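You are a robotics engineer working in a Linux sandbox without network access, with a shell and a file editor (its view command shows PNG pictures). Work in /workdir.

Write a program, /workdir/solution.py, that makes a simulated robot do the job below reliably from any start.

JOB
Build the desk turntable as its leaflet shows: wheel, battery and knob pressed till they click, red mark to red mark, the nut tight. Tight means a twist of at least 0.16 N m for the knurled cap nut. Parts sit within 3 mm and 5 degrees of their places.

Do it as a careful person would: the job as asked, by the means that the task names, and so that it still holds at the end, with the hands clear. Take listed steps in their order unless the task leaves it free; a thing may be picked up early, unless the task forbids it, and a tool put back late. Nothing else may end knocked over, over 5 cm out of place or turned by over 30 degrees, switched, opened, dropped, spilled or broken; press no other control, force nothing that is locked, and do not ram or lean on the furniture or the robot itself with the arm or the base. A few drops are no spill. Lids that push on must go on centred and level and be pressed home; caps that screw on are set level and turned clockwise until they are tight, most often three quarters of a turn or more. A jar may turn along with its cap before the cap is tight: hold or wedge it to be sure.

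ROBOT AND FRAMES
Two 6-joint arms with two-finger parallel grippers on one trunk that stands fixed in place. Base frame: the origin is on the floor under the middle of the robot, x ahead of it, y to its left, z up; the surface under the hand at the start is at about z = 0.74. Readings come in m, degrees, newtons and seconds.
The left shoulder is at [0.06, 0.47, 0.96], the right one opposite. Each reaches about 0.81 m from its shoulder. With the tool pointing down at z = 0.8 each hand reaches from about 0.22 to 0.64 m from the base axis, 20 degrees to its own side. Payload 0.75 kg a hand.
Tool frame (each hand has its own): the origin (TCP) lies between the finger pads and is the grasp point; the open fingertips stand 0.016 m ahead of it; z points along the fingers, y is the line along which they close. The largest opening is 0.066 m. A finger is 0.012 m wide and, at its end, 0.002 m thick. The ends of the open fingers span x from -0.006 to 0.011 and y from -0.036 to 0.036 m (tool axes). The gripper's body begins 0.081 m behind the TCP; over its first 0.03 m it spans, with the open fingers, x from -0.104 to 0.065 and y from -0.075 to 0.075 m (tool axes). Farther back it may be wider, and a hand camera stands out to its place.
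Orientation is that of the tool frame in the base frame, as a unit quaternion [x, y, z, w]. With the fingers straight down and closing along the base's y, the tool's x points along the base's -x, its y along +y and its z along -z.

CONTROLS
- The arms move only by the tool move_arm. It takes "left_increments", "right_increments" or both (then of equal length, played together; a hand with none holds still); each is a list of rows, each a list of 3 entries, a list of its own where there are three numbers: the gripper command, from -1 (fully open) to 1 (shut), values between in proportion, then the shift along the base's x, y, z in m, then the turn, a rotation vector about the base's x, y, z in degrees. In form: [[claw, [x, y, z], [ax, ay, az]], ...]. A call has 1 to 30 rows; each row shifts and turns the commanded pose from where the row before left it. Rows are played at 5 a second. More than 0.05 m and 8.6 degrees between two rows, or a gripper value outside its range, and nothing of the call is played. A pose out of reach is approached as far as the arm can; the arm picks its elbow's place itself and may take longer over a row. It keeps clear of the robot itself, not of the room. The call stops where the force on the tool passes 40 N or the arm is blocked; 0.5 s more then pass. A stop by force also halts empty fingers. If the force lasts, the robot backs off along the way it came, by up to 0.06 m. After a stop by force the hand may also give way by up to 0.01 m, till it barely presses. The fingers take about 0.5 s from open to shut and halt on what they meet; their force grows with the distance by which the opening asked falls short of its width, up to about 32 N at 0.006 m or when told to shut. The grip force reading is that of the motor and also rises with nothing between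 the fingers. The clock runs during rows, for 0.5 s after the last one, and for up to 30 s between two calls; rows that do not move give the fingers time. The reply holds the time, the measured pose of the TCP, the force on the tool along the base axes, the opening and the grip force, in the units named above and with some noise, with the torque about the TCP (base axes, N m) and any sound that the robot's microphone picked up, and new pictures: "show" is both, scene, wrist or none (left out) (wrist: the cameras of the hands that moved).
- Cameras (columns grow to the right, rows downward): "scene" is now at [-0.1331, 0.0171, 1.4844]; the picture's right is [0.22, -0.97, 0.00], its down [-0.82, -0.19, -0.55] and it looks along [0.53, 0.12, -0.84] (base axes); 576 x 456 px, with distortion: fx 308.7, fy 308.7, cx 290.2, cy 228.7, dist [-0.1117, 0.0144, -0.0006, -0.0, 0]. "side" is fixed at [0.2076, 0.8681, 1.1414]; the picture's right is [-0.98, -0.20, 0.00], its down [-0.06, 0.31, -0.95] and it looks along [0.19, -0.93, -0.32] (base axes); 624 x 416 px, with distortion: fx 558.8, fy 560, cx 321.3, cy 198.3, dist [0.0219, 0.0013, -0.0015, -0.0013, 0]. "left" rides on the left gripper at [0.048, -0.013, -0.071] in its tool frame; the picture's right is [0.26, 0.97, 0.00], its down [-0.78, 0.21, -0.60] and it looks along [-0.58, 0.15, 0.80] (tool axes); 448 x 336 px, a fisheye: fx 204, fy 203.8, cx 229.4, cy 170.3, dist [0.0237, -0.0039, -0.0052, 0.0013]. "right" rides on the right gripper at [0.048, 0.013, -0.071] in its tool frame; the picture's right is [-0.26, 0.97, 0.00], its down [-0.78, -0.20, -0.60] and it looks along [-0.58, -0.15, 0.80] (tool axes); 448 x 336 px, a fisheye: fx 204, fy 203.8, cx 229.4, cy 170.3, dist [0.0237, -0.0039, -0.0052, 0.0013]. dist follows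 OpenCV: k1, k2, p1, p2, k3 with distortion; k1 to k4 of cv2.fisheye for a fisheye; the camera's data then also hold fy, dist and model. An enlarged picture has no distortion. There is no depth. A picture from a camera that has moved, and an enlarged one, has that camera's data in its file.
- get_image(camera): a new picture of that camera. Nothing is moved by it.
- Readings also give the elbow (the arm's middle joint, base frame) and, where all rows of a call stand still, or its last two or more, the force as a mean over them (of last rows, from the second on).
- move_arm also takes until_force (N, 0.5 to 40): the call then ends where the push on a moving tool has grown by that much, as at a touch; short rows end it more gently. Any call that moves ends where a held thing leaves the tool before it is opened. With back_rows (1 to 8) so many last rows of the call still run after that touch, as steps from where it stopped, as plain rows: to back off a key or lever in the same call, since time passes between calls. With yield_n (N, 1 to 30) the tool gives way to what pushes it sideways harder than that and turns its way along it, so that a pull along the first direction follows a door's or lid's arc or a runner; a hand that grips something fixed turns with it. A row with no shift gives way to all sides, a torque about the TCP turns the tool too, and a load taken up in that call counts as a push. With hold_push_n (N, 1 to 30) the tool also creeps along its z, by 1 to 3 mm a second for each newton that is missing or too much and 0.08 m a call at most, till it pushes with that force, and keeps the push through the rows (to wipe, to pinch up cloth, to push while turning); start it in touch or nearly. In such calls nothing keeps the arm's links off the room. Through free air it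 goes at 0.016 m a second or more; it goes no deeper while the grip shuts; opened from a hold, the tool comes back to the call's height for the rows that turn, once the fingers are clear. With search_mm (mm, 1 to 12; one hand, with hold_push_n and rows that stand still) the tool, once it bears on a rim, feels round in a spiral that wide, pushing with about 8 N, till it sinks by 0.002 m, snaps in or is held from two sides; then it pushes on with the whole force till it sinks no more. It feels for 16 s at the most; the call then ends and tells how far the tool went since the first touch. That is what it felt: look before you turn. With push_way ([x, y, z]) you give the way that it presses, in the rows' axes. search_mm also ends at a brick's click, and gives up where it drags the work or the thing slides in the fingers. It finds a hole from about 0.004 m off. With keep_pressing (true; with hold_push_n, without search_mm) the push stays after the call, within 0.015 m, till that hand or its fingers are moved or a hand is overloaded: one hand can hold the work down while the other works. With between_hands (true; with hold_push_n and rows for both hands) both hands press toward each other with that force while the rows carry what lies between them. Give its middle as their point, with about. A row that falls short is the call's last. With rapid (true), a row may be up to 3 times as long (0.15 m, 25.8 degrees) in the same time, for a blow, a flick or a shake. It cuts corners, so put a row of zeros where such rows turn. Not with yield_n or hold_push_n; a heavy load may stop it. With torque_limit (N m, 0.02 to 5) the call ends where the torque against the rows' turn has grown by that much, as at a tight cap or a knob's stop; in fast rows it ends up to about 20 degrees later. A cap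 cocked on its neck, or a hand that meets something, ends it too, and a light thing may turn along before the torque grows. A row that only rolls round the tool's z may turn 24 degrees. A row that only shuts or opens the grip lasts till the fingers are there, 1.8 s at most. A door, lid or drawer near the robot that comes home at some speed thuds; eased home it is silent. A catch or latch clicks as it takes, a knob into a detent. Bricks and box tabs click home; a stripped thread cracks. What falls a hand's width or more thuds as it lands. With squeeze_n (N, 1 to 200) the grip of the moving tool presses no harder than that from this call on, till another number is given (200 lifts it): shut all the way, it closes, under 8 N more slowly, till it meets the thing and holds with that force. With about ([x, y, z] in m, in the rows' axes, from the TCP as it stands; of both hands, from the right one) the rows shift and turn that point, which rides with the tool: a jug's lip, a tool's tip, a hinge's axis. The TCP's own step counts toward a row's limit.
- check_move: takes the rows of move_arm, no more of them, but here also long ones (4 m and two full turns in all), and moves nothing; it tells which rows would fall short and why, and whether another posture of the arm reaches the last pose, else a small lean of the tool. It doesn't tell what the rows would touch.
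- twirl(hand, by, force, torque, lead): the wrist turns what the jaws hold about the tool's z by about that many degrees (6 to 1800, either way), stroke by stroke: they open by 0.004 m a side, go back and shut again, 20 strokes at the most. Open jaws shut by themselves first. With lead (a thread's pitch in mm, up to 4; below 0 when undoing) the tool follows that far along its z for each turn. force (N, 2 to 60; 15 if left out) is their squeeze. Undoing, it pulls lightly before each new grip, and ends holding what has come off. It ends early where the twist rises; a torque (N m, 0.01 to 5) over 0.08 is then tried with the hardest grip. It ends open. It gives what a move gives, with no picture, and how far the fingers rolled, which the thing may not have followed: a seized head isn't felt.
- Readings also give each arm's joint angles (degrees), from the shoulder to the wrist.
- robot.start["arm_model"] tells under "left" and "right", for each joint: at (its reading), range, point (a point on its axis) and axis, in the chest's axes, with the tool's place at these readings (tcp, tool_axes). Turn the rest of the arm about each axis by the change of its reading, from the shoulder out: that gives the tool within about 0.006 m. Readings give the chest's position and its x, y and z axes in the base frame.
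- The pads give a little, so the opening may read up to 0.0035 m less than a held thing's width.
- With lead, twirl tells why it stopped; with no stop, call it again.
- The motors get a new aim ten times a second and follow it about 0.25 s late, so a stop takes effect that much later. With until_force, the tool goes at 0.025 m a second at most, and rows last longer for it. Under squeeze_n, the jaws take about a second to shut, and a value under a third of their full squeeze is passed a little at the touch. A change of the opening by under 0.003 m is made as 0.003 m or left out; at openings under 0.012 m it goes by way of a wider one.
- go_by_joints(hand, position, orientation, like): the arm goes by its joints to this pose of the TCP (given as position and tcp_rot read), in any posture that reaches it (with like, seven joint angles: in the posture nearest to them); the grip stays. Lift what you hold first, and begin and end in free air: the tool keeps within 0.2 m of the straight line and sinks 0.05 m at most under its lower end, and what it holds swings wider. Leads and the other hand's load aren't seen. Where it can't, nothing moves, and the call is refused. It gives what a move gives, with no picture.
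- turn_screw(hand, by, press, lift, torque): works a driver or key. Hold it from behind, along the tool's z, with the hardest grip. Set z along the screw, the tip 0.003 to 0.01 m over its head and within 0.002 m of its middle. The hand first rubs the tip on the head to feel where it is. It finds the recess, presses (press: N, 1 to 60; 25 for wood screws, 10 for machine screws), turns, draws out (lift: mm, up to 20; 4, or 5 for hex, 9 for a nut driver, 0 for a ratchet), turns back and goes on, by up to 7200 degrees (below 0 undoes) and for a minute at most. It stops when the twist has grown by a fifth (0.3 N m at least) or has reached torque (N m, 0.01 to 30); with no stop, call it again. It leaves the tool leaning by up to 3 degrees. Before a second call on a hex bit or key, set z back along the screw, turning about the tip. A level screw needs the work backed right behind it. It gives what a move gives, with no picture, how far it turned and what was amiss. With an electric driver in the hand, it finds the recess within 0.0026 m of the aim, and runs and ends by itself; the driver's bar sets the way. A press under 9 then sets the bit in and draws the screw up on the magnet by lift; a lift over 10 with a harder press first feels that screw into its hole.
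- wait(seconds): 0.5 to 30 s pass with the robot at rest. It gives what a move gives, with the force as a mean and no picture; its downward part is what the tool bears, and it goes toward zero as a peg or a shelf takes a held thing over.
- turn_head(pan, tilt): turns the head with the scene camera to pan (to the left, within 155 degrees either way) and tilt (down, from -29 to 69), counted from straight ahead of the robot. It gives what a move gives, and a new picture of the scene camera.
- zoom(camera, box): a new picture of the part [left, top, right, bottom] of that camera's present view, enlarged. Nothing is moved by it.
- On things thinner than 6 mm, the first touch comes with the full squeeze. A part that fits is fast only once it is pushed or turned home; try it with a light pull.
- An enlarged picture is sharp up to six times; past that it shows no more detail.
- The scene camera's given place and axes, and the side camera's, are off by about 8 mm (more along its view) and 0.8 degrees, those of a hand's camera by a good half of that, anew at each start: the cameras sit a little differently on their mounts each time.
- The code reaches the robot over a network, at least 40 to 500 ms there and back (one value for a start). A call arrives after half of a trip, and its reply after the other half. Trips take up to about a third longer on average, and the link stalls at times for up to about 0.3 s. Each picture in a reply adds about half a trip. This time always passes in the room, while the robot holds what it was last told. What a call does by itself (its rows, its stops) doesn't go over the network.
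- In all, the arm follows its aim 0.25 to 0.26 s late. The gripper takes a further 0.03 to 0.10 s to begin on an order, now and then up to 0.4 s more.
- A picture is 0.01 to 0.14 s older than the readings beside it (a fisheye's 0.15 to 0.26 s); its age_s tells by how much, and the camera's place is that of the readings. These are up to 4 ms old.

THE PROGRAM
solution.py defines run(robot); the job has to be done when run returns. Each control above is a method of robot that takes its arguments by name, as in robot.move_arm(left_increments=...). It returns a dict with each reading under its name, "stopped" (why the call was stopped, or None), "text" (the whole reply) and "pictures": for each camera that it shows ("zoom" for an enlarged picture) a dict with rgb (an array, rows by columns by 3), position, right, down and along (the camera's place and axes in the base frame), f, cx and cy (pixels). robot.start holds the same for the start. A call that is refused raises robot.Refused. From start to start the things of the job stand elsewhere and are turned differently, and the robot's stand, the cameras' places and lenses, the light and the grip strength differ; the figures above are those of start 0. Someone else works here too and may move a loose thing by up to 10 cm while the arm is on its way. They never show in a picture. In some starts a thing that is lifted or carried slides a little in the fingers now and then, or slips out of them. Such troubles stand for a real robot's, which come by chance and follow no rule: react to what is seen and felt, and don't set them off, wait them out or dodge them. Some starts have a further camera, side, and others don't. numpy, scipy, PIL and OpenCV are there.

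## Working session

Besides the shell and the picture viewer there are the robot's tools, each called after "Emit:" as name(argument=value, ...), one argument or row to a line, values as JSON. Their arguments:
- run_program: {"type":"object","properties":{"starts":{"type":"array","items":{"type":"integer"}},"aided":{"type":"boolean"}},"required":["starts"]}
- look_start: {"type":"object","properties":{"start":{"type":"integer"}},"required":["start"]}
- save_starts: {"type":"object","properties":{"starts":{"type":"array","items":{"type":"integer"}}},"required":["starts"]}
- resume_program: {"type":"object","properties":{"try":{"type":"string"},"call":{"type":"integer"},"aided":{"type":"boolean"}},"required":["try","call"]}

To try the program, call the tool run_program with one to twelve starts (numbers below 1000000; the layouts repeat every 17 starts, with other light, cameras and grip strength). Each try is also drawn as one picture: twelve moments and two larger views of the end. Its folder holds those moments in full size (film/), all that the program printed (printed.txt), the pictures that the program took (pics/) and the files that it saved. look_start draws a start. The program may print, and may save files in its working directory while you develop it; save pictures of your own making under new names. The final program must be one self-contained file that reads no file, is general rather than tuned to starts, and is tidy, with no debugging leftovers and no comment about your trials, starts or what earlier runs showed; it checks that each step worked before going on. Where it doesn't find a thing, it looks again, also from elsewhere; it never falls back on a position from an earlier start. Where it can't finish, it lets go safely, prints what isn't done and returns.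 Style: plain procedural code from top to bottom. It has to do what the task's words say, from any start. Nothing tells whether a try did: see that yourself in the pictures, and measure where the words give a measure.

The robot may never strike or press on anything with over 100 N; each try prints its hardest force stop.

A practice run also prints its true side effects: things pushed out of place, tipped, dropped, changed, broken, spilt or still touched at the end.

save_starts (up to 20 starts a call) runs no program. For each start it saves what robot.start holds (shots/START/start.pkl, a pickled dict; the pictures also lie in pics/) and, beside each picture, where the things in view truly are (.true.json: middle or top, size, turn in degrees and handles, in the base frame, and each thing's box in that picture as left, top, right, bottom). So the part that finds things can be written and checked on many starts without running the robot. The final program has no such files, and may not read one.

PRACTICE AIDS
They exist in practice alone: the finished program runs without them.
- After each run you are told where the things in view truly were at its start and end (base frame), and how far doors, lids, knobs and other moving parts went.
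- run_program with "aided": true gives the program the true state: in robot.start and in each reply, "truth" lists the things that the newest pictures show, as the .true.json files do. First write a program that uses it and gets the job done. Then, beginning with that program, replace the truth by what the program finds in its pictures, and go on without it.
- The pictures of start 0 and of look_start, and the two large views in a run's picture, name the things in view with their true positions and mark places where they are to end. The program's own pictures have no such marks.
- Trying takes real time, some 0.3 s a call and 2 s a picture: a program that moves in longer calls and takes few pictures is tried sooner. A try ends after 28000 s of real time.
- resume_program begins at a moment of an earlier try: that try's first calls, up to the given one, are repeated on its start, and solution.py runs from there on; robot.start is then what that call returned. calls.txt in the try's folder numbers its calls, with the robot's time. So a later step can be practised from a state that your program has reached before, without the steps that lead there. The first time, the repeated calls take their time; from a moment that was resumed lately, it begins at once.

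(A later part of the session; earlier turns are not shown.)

```bash
cd /workdir; cat dev/main.py | sed -n 620,1200p
```

```text
    """Of poses that come each with a score, the one with the highest."""
    return max(trials, key=lambda trial: trial[1])


def edge_maps(view, shrink):
    """How clearly an edge runs in each of twelve directions at each pixel of the shrunken picture."""
    if shrink not in view:
        image = cv2.resize(view['image'], None, fx=1 / shrink, fy=1 / shrink, interpolation=cv2.INTER_AREA)
        gx, gy = cv2.Sobel(image, cv2.CV_32F, 1, 0) / 8, cv2.Sobel(image, cv2.CV_32F, 0, 1) / 8
        xx, xy, yy = (gx * gx).mean(2), (gx * gy).mean(2), (gy * gy).mean(2)
        direction, strength = np.arctan2(2 * xy, xx - yy), np.sqrt(xx + yy)
        maps = [cv2.GaussianBlur(strength / (strength + 4) * np.maximum(np.cos(direction - k * np.pi / 6), 0) ** 2,
                                 (0, 0), 0.9) for k in range(12)]
        view[shrink] = np.array([np.pad(m - 0.7 * cv2.blur(m, (9, 9)), RIM) for m in maps])
    return view[shrink]


def slide(shape, X, view, radius, blinds=(), shrink=2, level=True):
    """Slides the outline over the picture, up to radius mm. Returns the best match and the pose there,
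    which keeps its height if level is set and its distance if not."""
    own, pixels, normals = outline(shape, X, view, blinds, 2 * shrink)
    if len(own) < 8:
        return 0.0, X
    camera, middle = view['camera'], apply(X, own.mean(0))
    pixel = shrink * apply(inv(camera), middle)[2] / view['f']
    span = min(int(radius / pixel) + 1, RIM - 1)
    maps = edge_maps(view, shrink)
    directions = np.round(np.arctan2(normals[:, 1], normals[:, 0]) * 12 / np.pi).astype(int) % 12
    score = np.zeros((2 * span + 1, 2 * span + 1), 'f4')
    for k, (x, y) in zip(directions, np.round((pixels + 0.5) / shrink - 0.5).astype(int) + RIM - span):
        score += maps[k, y:y + 2 * span + 1, x:x + 2 * span + 1]
    _, best, _, where = cv2.minMaxLoc(score)
    step = camera[:3, :2] @ (np.array(where) - span) * pixel
    if level:
        ray = middle + step - camera[:3, 3]
        step -= ray * step[2] / ray[2]
    return best / len(own), shift(step) @ X


# ---------------------------------------------------------------- finding things

CELL = 2.0
PALE = ('roller', 'nut')
GAZES = [(0, 50), (6, 46), (-6, 54)]
GROUND = np.dstack(np.meshgrid(np.arange(140, 800, CELL), np.arange(-520, 520, CELL), [TABLE], indexing='ij'))


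def overview(robot):
    """The whole work place in one view, made of two enlarged pictures."""
    view, other = [look(robot, 'scene', [400, y, TABLE], 245) for y in (215, -215)]
    height, width = view['image'].shape[:2]
    scale = view['f'] / other['f']
    corner = view['centre'] - scale * other['centre']
    image = cv2.warpAffine(other['image'], np.c_[scale * np.eye(2), corner], (int(corner[0] + scale * width), height),
                           flags=cv2.INTER_CUBIC, borderMode=cv2.BORDER_REPLICATE)
    seam = np.s_[:, width - 8:width - 3]
    gain = float(np.median((view['image'][seam] + 1) / (image[seam] + 1)))
    image *= max(gain, 1)
    image[:, :width - 3] = view['image'][:, :width - 3] / min(gain, 1)
    view['image'] = image
    view['mat'] = mat_colour(view, GROUND[60:240, 130:390])
    return view


def log_colours(rgb):
    logs = np.log(np.maximum(rgb, 0) + 8)
    return np.stack([logs[..., 0] - logs[..., 1], logs[..., 2] - logs[..., 1], logs.mean(-1)], -1)


def mat_colour(view, points):
    """The usual colour at these points of the table; its hue is taken from pixels that are not overexposed."""
    points = points.reshape(-1, 3)[::7]
    points = points[in_picture(view, project(view, points))]
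    points = points[~hidden(points, view['camera'][:3, 3], view['blinds'], 5)]
    if len(points) < 10:
        return np.zeros(3)
    rgb = sample(view, project(view, points)[None])[0]
    colours = log_colours(rgb)
    off = norm(colours[:, :2] - np.median(colours[:, :2], 0), axis=1)
    usual = off <= max(0.06, np.percentile(off, 20))
    unclipped = usual & (rgb.max(1) <= max(246, np.percentile(rgb[usual].max(1), 10)))
    return np.r_[np.median(colours[unclipped, :2], 0), np.median(colours[usual, 2])]


def tones(view, rgb):
    """Colours of the view against that of its mat, and whether all channels, or any, are overexposed."""
    if 'mat' not in view:
        view['mat'] = mat_colour(view, GROUND[WORLD['bare'] > 0])
    return np.concatenate([log_colours(rgb) - view['mat'], np.stack([rgb.min(-1), rgb.max(-1)], -1) > 240], -1)


def likeness(kind, colours):
    tone, spread = TONES[kind]
    match = np.exp(-(((colours[..., :3] - tone) / spread) ** 2).sum(-1) / 2)
    return np.maximum(match, colours[..., 3] * (kind in PALE)).astype('f4')


def is_mat(colours):
    glare = np.clip(colours[..., 2], 0, 0.06) + 0.04 * colours[..., 4]
    return (np.abs(colours[..., 0]) < 0.05) & (np.abs(colours[..., 1] + glare) < 0.05 + glare) & (colours[..., 2] > -0.6)


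def silhouette(shape, X, view):
    """The pixels that the shape covers in the view."""
    mask = np.zeros(view['image'].shape[:2], 'u1')
    cv2.fillConvexPoly(mask, cv2.convexHull(project(view, apply(X, shape['edges'][:, 0])).round().astype('i4')), 1)
    return mask


def chart_table(view):
    """Maps the bare mat, the work area that it spans up to the line of tape, and the leaflet that stands at its back."""
    pixels = project(view, GROUND)
    colours = tones(view, sample(view, pixels))
    bare = cv2.morphologyEx((is_mat(colours) & in_picture(view, pixels)).astype('u1'), cv2.MORPH_OPEN, np.ones((3, 3)))
    tape = cv2.HoughLines((1 - bare) & np.roll(bare, 9, 1) & np.roll(bare, -9, 1), 1, np.radians(0.5), 80)
    for distance, slant in [] if tape is None else tape[0]:
        rows, columns = np.indices(bare.shape)
        bare[np.abs(columns * np.cos(slant) + rows * np.sin(slant) - distance) < 2] = 0
    labels = cv2.connectedComponents(bare, connectivity=4)[1]
    middle = labels[60:240, 180:340]
    cells = np.argwhere(labels == np.bincount(middle[middle > 0]).argmax())
    area = cv2.fillConvexPoly(np.zeros_like(bare), cv2.convexHull(cells[:, ::-1].astype('i4')), 1)
    paper = (likeness('roller', colours) > 0.1) & (GROUND[..., 0] > 560) & (cv2.dilate(area, np.ones((121, 1))) > 0)
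    paper = cv2.morphologyEx(paper.astype('u1'), cv2.MORPH_CLOSE, np.ones((1, 5)))
    count, labels, stats, _ = cv2.connectedComponentsWithStats(paper)
    cells = np.argwhere(np.isin(labels, [k for k in range(1, count) if stats[k, cv2.CC_STAT_WIDTH] * CELL > 120]))
    WORLD.update(leaflet=[], area=area, around=cv2.dilate(area, np.ones((1, 101))))
    if len(cells):
        hull = cv2.convexHull(cells[:, ::-1].astype('i4'))[:, 0]
        foot = GROUND[hull[:, 1], hull[:, 0]]
        WORLD['leaflet'] = solid(np.r_[foot, foot + [120, 0, 250]])['solids']
        for scope in ('area', 'around'):
            cv2.fillConvexPoly(WORLD[scope], hull, 0)
    WORLD['bare'] = bare & area


def kind_of(name):
    return name.split()[0]


def middle_of(kind, X):
    return apply(X, MIDDLES[kind])


def corners(kind, X):
    return apply(X, SHAPES[kind]['edges'][:, 0])


def resting(kind, rest, yaw, x, y, floor=TABLE):
    """The pose of a thing that lies in that way with its middle over x, y."""
    R = turn(2, yaw) @ rest @ shift(-MIDDLES[kind])
    return shift([x, y, floor - corners(kind, R)[:, 2].min()]) @ R


def floor_under(point):
    """The height of the table, the base's plate or the holder's at this point."""
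    for kind, half, height in (('base', (125, 75), 14), ('holder', (30, 90), 12)):
        if kind in THINGS and (np.abs(apply(inv(THINGS[kind]), point)[:2]) < half).all():
            return TABLE + height
    return TABLE


def fitted_shapes():
    return [moved(SHAPES[STEPS[step][0]], THINGS['base'] @ STEPS[step][1]) for step in WORLD['done'] if 'base' in THINGS]


def shape_of(kind):
    """A thing's shape; the base's has the parts that are fitted to it."""
    if kind != 'base':
        return SHAPES[kind]
    return join(SHAPES['base'], *[moved(SHAPES[STEPS[step][0]], STEPS[step][1]) for step in WORLD['done']])


def recognise(kind, view, point, radius, blinds=(), freedom=(6, 6, 1, 1, 1, 10)):
    """The resting pose of the thing that best fits the view within radius of the point, and how well it fits."""
    shape, eye = shape_of(kind), view['camera'][:3, 3]
    span = SIZES[kind] * view['f'] / norm(point - eye)
    shrink = int(np.clip(span / 12, 1, 5))
    trials = []
    for rank, (rest, period) in enumerate(RESTS[kind]):
        if rest is UPSIDE_DOWN and view['source'] == 'scene':
            continue
        found = []
        for yaw in np.arange(0, period or 1, 5 if SIZES[kind] > 60 else 15):
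            floors = {TABLE} if SIZES[kind] > 90 else {TABLE, floor_under(point + unit(eye - point) * 10), floor_under(point)}
            for floor in floors:
                height = middle_of(kind, resting(kind, rest, yaw, 0, 0, floor))[2]
                x, y, _ = point + (eye - point) * (height - point[2]) / (eye - point)[2]
                found.append(slide(shape, resting(kind, rest, yaw, x, y, floor), view, radius, blinds, shrink))
        for _, X in sorted(found, key=lambda trial: -trial[0])[:4]:
            X, quality = fit(shape, X, [view], freedom, blinds, (3 * shrink + 2, 2 * shrink + 1, 3), spacing=min(shrink + 1, 4))
            trials.append((quality - 0.03 * rank, X))
    quality, X = max(trials, key=lambda trial: trial[0])
    return X, quality


def colour_match(kind, X, view):
    """How well the thing's colour fills its place in the view and ends there, from 0 to 1."""
    inside = silhouette(SHAPES[kind], X, view)
    if not inside.any():
        return 0.0
    reach = 2 * int(np.sqrt(inside.sum()) / 12) + 5
    ring = cv2.dilate(inside, np.ones((reach, reach))) - cv2.dilate(inside, np.ones((3, 3)))
    within, around = [(likeness(kind, tones(view, view['image'][mask > 0])) > 0.15).mean() for mask in (inside, ring)]
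    return min(within / (0.2 if kind in ('motor', 'base') else 0.55), 1) * (1 - around)


def candidates(kind, view, scope, plates):
    """The places in the scope that have most of the thing's colour, other things left out but for the plates named."""
    taken = [moved(SHAPES[kind_of(name)], X) for name, X in THINGS.items() if name not in plates]
    free = np.ones(view['image'].shape[:2], 'u1')
    for shape in taken + fitted_shapes():
        free &= 1 - silhouette(shape, np.eye(4), view)
    height = np.clip(MIDDLES[kind][2], 12, 14 if SIZES[kind] > 60 else 35)
    pixels = project(view, GROUND + height * UP)
    free = cv2.remap(cv2.erode(free, np.ones((5, 5))), *pixels.astype('f4').transpose(2, 0, 1), cv2.INTER_NEAREST)
    score = likeness(kind, tones(view, sample(view, pixels))) * free * in_picture(view, pixels) * scope
    score = cv2.GaussianBlur(score, (0, 0), SIZES[kind] / CELL / 3)
    peaks = np.argwhere((score >= cv2.dilate(score, np.ones((9, 9)))) & (score > 0.04))
    peaks = peaks[np.argsort(-score[tuple(peaks.T)])[:2 if SIZES[kind] > 40 else 6]]
    return [GROUND[i, j] + height * UP for i, j in peaks]


def read_label(X, view):
    """Turns the battery's pose so that its red mark is where the view shows it, or else out of sight."""
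    spots = np.array([[[x, y, 30] for x in (-5, 0, 5) for y in (17, 19, 21)]])
    trials = []
    for k, flip in enumerate((np.eye(4), turn(2, 180), turn(1, 180), turn(0, 180))):
        Y = X @ shift(MIDDLES['battery']) @ flip @ shift(-MIDDLES['battery'])
        points = apply(Y, spots)
        facing = unit(view['camera'][:3, 3] - points[0, 4]) @ Y[:3, 2]
        rgb = sample(view, project(view, points))[0]
        red = np.mean(rgb[:, 0] > 1.15 * rgb[:, 1:].max(1) + 5)
        trials.append((Y, 1 + red if red > 0.3 and facing > 0 else -max(facing - 0.35, 0) - 0.01 * k))
    return best_of(trials)[0]


def read_skirt(X, view):
    """Turns the guard's pose round if the view shows its colour where the skirt would then be, rather than now."""
    eye, votes = view['camera'][:3, 3], []
    poses = X, X @ turn(2, 180)
    for Y, other in (poses, poses[::-1]):
        points = apply(Y, [[16.3, y, z] for y in range(-31, 32, 2) for z in range(1, 41, 2)])
        telling = (in_picture(view, project(view, points)) & ~hidden(points, eye, view['blinds'] + obstacles('guard'), 1)
                   & ~hidden(points + 100 * unit(points - eye), eye, moved(SHAPES['guard'], other)['solids'], 1))
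        yellow = tones(view, sample(view, project(view, points)[None]))[0, telling, 1] < -0.5
        votes.append(np.sum(2 * yellow - 1))
    return poses[int(votes[1] > votes[0])]


def cell_of(points):
    """The row and the column of GROUND under each point."""
    cells = np.round((points[..., :2] - GROUND[0, 0, :2]) / CELL).astype(int)
    return tuple(np.moveaxis(np.clip(cells, 0, np.array(GROUND.shape[:2]) - 1), -1, 0))


def plausible(kind, X):
    """Whether the thing could lie there without being in the room of another."""
    others = obstacles()
    middles = np.array([body[2] for body in others]).reshape(-1, 3)
    return (not inside(middles, moved(SHAPES[kind], X)['solids'], -4).any()
            and inside(corners(kind, X), others, -4).mean() < 0.1)


def search(robot, name, view, scope):
    """Looks for a thing on the mat and on the plates, and closely at the likeliest places.
    A place where a hand has looked for it in vain comes last."""
    kind = kind_of(name)
    trials = []
    for point in np.unique(candidates(kind, view, scope, ()) + candidates(kind, view, scope, ('base', 'holder')), axis=0):
        X, quality = recognise(kind, view, point, 0.6 * SIZES[kind])
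        score = quality * colour_match(kind, X, view)
        if score > 0.2 and scope[cell_of(middle_of(kind, X))] and plausible(kind, X):
            trials.append((score - sum(norm(X[:3, 3] - place) < 15 for place in WORLD['in vain'].get(kind, [])), X))
    for _, X in sorted(trials, key=lambda trial: -trial[0]):
        middle = middle_of(kind, X)
        close = look(robot, view['source'], middle, max(SIZES[kind], 100))
        X, quality = recognise(kind, close, middle, 8, obstacles())
        rivals = [recognise(other, close, middle, 8, obstacles())[1] for other in PALE if kind in PALE and other != kind]
        if quality * colour_match(kind, X, close) > 0.35 and plausible(kind, X) and quality > max(rivals, default=0):
            THINGS[name] = read_label(X, close) if kind == 'battery' else read_skirt(X, close) if kind == 'guard' else X
            return


def obstacles(but=None):
    """The solids of all things but the one named, the fitted parts among them."""
    lying = [moved(SHAPES[kind_of(name)], X) for name, X in THINGS.items() if name != but]
    return join(*lying, *fitted_shapes())['solids']


def still_there(name, view):
    kind, X = kind_of(name), THINGS[name]
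    Y, quality = fit(shape_of(kind), X, [view], (4, 4, 0.5, 0.5, 0.5, 3), obstacles(but=name), (5, 3), spacing=3)
    moved_by = norm(corners(kind, Y) - corners(kind, X), axis=1).max()
    return quality > 0.55 and moved_by < 5 and colour_match(kind, Y, view) > 0.4
< truncated lines 296-299 >
...""The things that are neither known to lie somewhere, nor in a hand, nor fitted."""
    known = [*THINGS, *WORLD['done'].values(), *[arm['part'] for arm in ARMS.values()]]
    return [name for name in NAMES if name not in known]


def survey(robot):
    """Parks the arms and brings the places of the things up to date.
    A thing that shows nowhere may be hidden, so it keeps its place until a hand has looked there."""
    for hand in SIDE:
        park(robot, hand)
    view = overview(robot)
    chart_table(view)
    doubtful = {name: THINGS[name] for name in THINGS if not still_there(name, view)}
    for name in doubtful:
        del THINGS[name]
    for name in missing():
        search(robot, name, view, cv2.erode(WORLD['area'] | np.roll(WORLD['area'], -15, 1), np.ones((5, 5))))
        if name in doubtful and name not in THINGS and plausible(kind_of(name), doubtful[name]):
            THINGS[name] = doubtful[name]


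def shift_gaze(robot):
    """Turns the head to its next way of looking at the table."""
    pan, tilt = GAZES[WORLD['gazes'] % len(GAZES)]
    WORLD['gazes'] += 1
    WORLD['lens'] = robot.turn_head(pan=pan, tilt=tilt)['pictures']['scene']


def pointing(azimuth, tilt=0):
    """The tool pointing down, leaning out by tilt toward the azimuth, its camera looking that way."""
    return turn(2, azimuth) @ turn(1, 180 - tilt)


def lean(hand, point):
    """The tilt with which the hand easily reaches the point."""
    return np.clip((norm((point - shoulder(hand))[:2]) - 510) / 3, 0, 40)


def viewpoint(hand, point, swing, tilt, distance):
    """The tool pose whose camera looks at the point from that far."""
    T = pointing(heading(point - shoulder(hand)) + swing, tilt)
    return shift(point - apply(T @ ARMS[hand]['eye'], [0, 0, distance])) @ T


def look_around(robot, kinds):
    """Passes the hands' cameras over the table, and beyond the work area, until things of these kinds are found."""
    for hand, side in SIDE.items():
        for x, y in ((340, 230), (340, 20), (560, 20), (560, 230)):
            if any(kind_of(name) in kinds for name in missing()):
                point = np.array([x, side * y, TABLE])
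                travel(robot, hand, viewpoint(hand, point, 0, lean(hand, point) / 3, 300))
                view = look(robot, hand, point, 190)
                for name in missing():
                    search(robot, name, view, WORLD['around'])
        park(robot, hand)

# ---------------------------------------------------------------- planning

PINCH = np.array([2.5, 0.0, 11.0])   # where the pads take hold, in the tool's frame
PLAY = 13.0                          # how much wider than a part the jaws open round it
SLANTWISE = 7                        # the cost of a grip across a roller's corner
ROUND = ('roller', 'bearing', 'wheel', 'platter', 'nut', 'knob')


def spins(count):
    return np.array([turn(2, a) for a in np.arange(count) * 360 / count])


# The turns that leave a part as good as it was.
SYMMETRIES = {kind: spins(24 if kind in ROUND else 4 if kind == 'motor' else 1) for kind in SHAPES}
SYMMETRIES['roller'] = np.concatenate([spins(24), turn(1, 180) @ spins(24)])

# Where a part may be pinched (the fingers close along y of that frame), its width there, and what that costs.
HOLDS = {
    'base': [(shift(SPINDLE + z * UP) @ S, width, cost) for z, width, cost in ((53, 10, 0), (62, 36, 20)) for S in spins(12)],
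    'roller': [(np.eye(4), 24, 0), (turn(0, 90), 25.4, 1)] + [(turn(0, a), 25.4, SLANTWISE) for a in (30, -30, 60, -60)],
    'motor': [(shift(18 * UP), 28, 0)] + [(shift(38 * UP) @ turn(2, a), 5, 3) for a in (22.5, 45, 67.5)],
    'bearing': [(shift(16 * UP), 26, 0)],
    'wheel': [(shift(9.5 * UP), 30, 0)],
    'platter': [(shift(20 * UP), 36, 0)],
    'nut': [(shift([-1.5, 0, 10]), 28, 0)],
    'guard': [(shift(53 * UP) @ S, width, cost) for S, width, cost in zip(spins(4), (40, 12) * 2, (0.5, 0) * 2)],
    'knob': [(shift(12 * UP), 22, 0)],
    'battery': [(shift(18 * UP) @ S, width, 0) for S, width in zip(spins(4), (50, 22) * 2)]
    + [(shift(15 * UP) @ turn(0, a), 30, 0) for a in (90, -90)],
}

# A grip is the tool's pose in the part's frame, the part's width, and the grip's cost.
GRIPS = {kind: [(H @ turn(1, pitch) @ shift(-PINCH), width, cost) for H, width, cost in holds
                for pitch in np.arange(0, 360, 7.5)] for kind, holds in HOLDS.items()}


def hand_points(opening):
    """Points over the fingers, the hand's camera and the face of the gripper's body."""
    finger = [[x, opening / 2 + y, z] for z in np.r_[17, np.arange(13, -81, -6)]
              for x in np.linspace(np.interp(z, [-45, -35, 17], [-24, -20, -2.5]),
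                                   np.interp(z, [-45, -30, 17], [28, 21, 7.8]), 4 if z > -10 else 8)
              for y in (np.interp(z, [-35, 17], [5, 0]), np.interp(z, [-35, 17], [26, 2]))]
    body = [[x, y, -78] for x in np.linspace(-107, 68, 21) for y in np.linspace(-78, 78, 19) if abs(x) < 40 or abs(y) < 40]
    camera = [[x, y, -61] for x in (38, 48, 58) for y in np.linspace(-24, 24, 7)]
    return np.concatenate([finger, np.array(finger) * [1, -1, 1], body, camera])


def relief(solids):
    """The height of the solids' tops over each cell of the table."""
    heights = np.full(GROUND.shape[:2], TABLE, 'f4')
    for normals, distances, middle, radius in solids:
        (top, left), (bottom, right) = cell_of(middle - radius), cell_of(middle + radius)
        box = np.s_[top:bottom + 1, left:right + 1]
        rise = np.where(np.abs(normals[:, 2]) < 1e-4, 1e-4, normals[:, 2])
        z = (distances + 1 - GROUND[box][..., :2] @ normals[:, :2].T) / rise
        roof, floor = z[..., rise > 0].min(-1), z[..., rise < 0].max(-1)
        heights[box] = np.maximum(heights[box], np.where(roof > floor, roof, 0))
    return heights


def reliefs(but):
    """The heights round a part that is to be handled, with no margin and with two wider ones."""
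    heights = relief(obstacles(but) + WORLD['leaflet'])
    return [cv2.dilate(heights, cv2.getStructuringElement(cv2.MORPH_ELLIPSE, (size, size))) for size in (1, 5, 9)]


def body_gap(tools):
    """How much room the hand has before the robot's own stand at each tool pose."""
    balls = np.array([[x, side * y, z, r] for x, y, z, r in ((0, 11, -153, 91), (2, 21, -70, 101), (-115, 18, -110, 49))
                      for side in (1, -1)])
    middles = balls[:, :3] @ tools[:, :3, :3].transpose(0, 2, 1) + tools[:, None, :3, 3]
    return (norm(np.maximum(middles[..., [0, 2]] - [131, 803], 0), axis=2) - balls[:, 3]).min(1)


def strain(hand, kind, tools, slack=0):
    """How awkward each tool pose is for the arm with such a part; infinite where it is out of reach.
    The platter is too heavy for a stretched arm. A pose like one that has not worked costs more."""
    _, upper, elbow, roll, pitch, spin = np.abs(inverse(hand, tools) - ARMS[hand]['zero']).T
    tilt = np.degrees(np.arccos(np.clip(-tools[:, 2, 2], -1, 1)))
    gap = body_gap(tools)
    lever = norm((tools[:, :3, 3] - shoulder(hand))[:, :2], axis=1) * (kind == 'platter')
    cost = ((tilt / 40) ** 2 + (roll / 120) ** 2 + (spin / 160) ** 4 + 15 * tools[:, 2, 1] ** 2
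            + sum(np.maximum([(upper - 62) / 4, (70 - elbow) / 25, (35 - pitch) / 20, (20 - gap) / 7,
                              (lever - 580) / 40], 0) ** 2))
    for T in ARMS[hand]['setbacks']:
        cost += 3 * ((norm(tools[:, :3, 3] - T[:3, 3], axis=1) < 25) & (norm(tools[:, :3, :3] - T[:3, :3], axis=(1, 2)) < 0.5))
    margin = np.min([(69.5 - upper) * 3, (elbow - 32) / 2, 150 - elbow, 120 - roll, pitch - 15, 115 - pitch,
                     (160 - spin) / 3, gap, (685 - lever) / 3], 0)
    return np.where(margin > -slack, cost, np.inf)


def crowding(tools, width, heights):
    """How near the open hand comes to other things at each tool pose; infinite where it would touch."""
    points = hand_points(min(width + PLAY, WIDEST)) @ tools[:, :3, :3].transpose(0, 2, 1) + tools[:, None, :3, 3]
    cells = cell_of(points)
    touch, near, nearish = [(points[..., 2] < level[cells] + gap).any(1) for level, gap in zip(heights, (0.5, 1.5, 2))]
    return np.where(touch, np.inf, 2 * near + 0.5 * nearish)


def levelled(kind, X):
    """A round part's pose, turned about its axis so that its y lies level."""
    if kind not in ROUND or abs(X[2, 2]) > 0.99:
        return X
    y = unit(np.cross(UP, X[:3, 2]))
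    return pose(np.c_[np.cross(y, X[:3, 2]), y, X[:3, 2]], X[:3, 3])


def options(kind, X, heights, seating=False):
    """For each hand and grip: the least cost of holding the part at pose X, and the tool's pose for it.
    Seating takes a steeper tool and no slantwise grip, and the base's far end has to show beside the platter."""
    grips, widths, costs = map(np.array, zip(*GRIPS[kind]))
    tools = levelled(kind, X) @ SYMMETRIES[kind] @ grips[:, None]
    most_tilt = 61 if not seating else 3 if kind == 'nut' else 47
    usable = (-tools[..., 2, 2] > np.cos(np.radians(most_tilt))) & (np.abs(tools[..., 2, 1]) < 0.3)
    usable[(costs == SLANTWISE) & seating] = False
    cost = np.full((2,) + usable.shape, np.inf)
    if usable.any():
        cost[:, usable] = [strain(hand, kind, tools[usable]) for hand in SIDE]
    for width in set(widths):
        chosen = np.isfinite(cost).any(0) & (widths == width)[:, None]
        cost[:, chosen] += crowding(tools[chosen], width, heights)
    if seating and kind == 'platter':
        cost += 3 * (tools[..., :3, 0] @ X[:3, 0]) ** 2
    return (cost.min(2) + costs).ravel(), tools[np.arange(len(grips)), cost.argmin(2)].reshape(-1, 4, 4)


def free_spots(name, heights, shunned):
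    """A few places with room for the part and the fingers, spread over the arms' easy reach."""
    kind = kind_of(name)
    own = relief(moved(SHAPES[kind], THINGS[name])['solids']) > TABLE if name in THINGS else False
    free = (heights[0] <= TABLE) & ((WORLD['bare'] > 0) | own) & ~shunned
    room = cv2.distanceTransform(free.astype('u1'), cv2.DIST_L2, 5) * CELL - SIZES[kind] + 10 * (kind == 'guard')
    cost = np.where(room > 8, np.maximum(36 - room, 0) * 8, np.inf)
    spots = []
    for x, y in ((300, 0), (310, 200), (310, -200), (430, 200), (430, -200), (460, 0)):
        total = cost + norm(GROUND[..., :2] - [x, y], axis=2)
        best = np.unravel_index(total.argmin(), total.shape)
        if np.isfinite(total[best]):
            spots.append(GROUND[best])
    return spots


def waypoints(name, X, heights, shunned):
    """The poses in which the part, now at pose X, could be set down for the time being."""
    kind = kind_of(name)
    rests = RESTS[kind][:2 if kind == 'roller' else 1]
    if kind == 'battery':
        rests = [(turn(1, angle), 360) for angle in (-90, 0, 90)]
    elif kind in ROUND and kind != 'roller' and X[2, 2] < -0.5:
        rests += RESTS[kind][2:]
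    return [resting(kind, rest, yaw, x, y) for x, y, _ in free_spots(name, heights, shunned) for rest, period in rests
            for yaw in np.arange(0, period or 1, 30)]


def plan(name, seat, shunned=None):
    """The next move that takes a part toward its seat; with cells to shun, out of them to a place on the way.
    The battery is first stood up, so that its mark can be seen.
    Returns the hand, the grip, the tool's poses at both ends, and the place on the table unless it is the seat."""
    kind, heights = kind_of(name), reliefs(but=name)
    pick, pick_tools = options(kind, THINGS[name], heights)
    put, put_tools = options(kind, seat, heights, seating=True)
    unread = kind == 'battery' and THINGS[name][2, 2] < 0.9
    ends = [(put + (np.inf if unread or shunned is not None else 0), put_tools, None)]
    if np.min(pick + ends[0][0]) > 5 and kind != 'base':
        places = waypoints(name, THINGS[name], heights, np.zeros(heights[0].shape, bool) if shunned is None else shunned)
        stops = [options(kind, X, heights) for X in places]
        costs = np.array([cost for cost, _ in stops]).reshape(-1, len(put))
        onward = put
        for _ in range(3):
            remaining = np.minimum((costs + onward).min(1), 60) + 3
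            onward = np.minimum(put, (costs + remaining[:, None]).min(0, initial=np.inf))
        ends += [(cost + rest, tools, X) for (cost, tools), rest, X in zip(stops, remaining, places)]
    cost, tools, place = min(ends, key=lambda end: np.min(pick + end[0]))
    best = np.argmin(pick + cost)
    if not np.isfinite(pick + cost)[best]:
        return None
    hand, grip = divmod(best, len(GRIPS[kind]))
    return {'hand': list(SIDE)[hand], 'grip': GRIPS[kind][grip][0], 'width': GRIPS[kind][grip][1],
            'pick': pick_tools[best], 'put': tools[best], 'place': place, 'cost': (pick + cost)[best]}


def footprint(poses, margin):
    """The cells that the base sweeps between these poses."""
    rim = np.concatenate([apply(X, rectangle(250 + 2 * margin, 150 + 2 * margin, 0, r=12 + margin)) for X in poses])
    hull = cv2.convexHull(np.c_[cell_of(rim)[::-1]].astype('i4'))
    return cv2.fillConvexPoly(np.zeros(GROUND.shape[:2], 'u1'), hull, 1) > 0


def in_the_way(cells):
    return [name for name, X in THINGS.items()
            if name != 'base' and cells[cell_of(corners(kind_of(name), X))].any()]


def awkwardness(X):
    """How hard the seats of a base at pose X are to reach for the nearer arm, the nut's above all,
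    and how hard it is for one arm to bring the platter."""
    seats = np.array([apply(X, seat[:3, 3]) for _, seat in STEPS])
    reaches = np.array([norm((seats - shoulder(hand))[:, :2], axis=1) for hand in SIDE])
    spindle = reaches[:, [kind for kind, _ in STEPS].index('nut')]
    platter = [norm((THINGS['platter'][:3, 3] - shoulder(hand))[:2]) if 'platter' in THINGS else 0 for hand in SIDE]
    return (np.sum((np.maximum(reaches.min(0) - 530, 0) / 50) ** 2) + (max(spindle.min() - 530, 0) / 15) ** 2
            + max(np.maximum(spindle, platter).min() - 600, 0) / 15)


def corridor(X, Y):
    return footprint([X, Y], 2) | footprint([twisted(X, offset(Y, X) * 0.3, X[:3, 3]), Y], 12)


def choose_stand():
    """Where the base should stand: in easy reach, at the end of a straight way with little in it."""
    X = THINGS['base']
    tolls = {'platter': 8, 'guard': 2, **dict.fromkeys(WORLD['stuck'], 30), 'holder': 100}
    trials = [(awkwardness(X) - 2, X)]
    for x in range(310, 480, 15):
        for y in range(-120, 200, 15):
            Y = pose(X[:3, :3], [x, y, X[2, 3]])
            if WORLD['area'][footprint([Y], 20)].all():
                toll = sum(tolls.get(name, 1) for name in in_the_way(corridor(X, Y)))
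                trials.append((awkwardness(Y) + toll + norm((Y - X)[:2, 3]) / 150, Y))
    return min(trials, key=lambda trial: trial[0])[1]


# ---------------------------------------------------------------- calibration

def find_fingers(robot, hand):
    """Finds where the hand's camera truly sits from the fingers' outlines at three openings."""
    arm = ARMS[hand]
```

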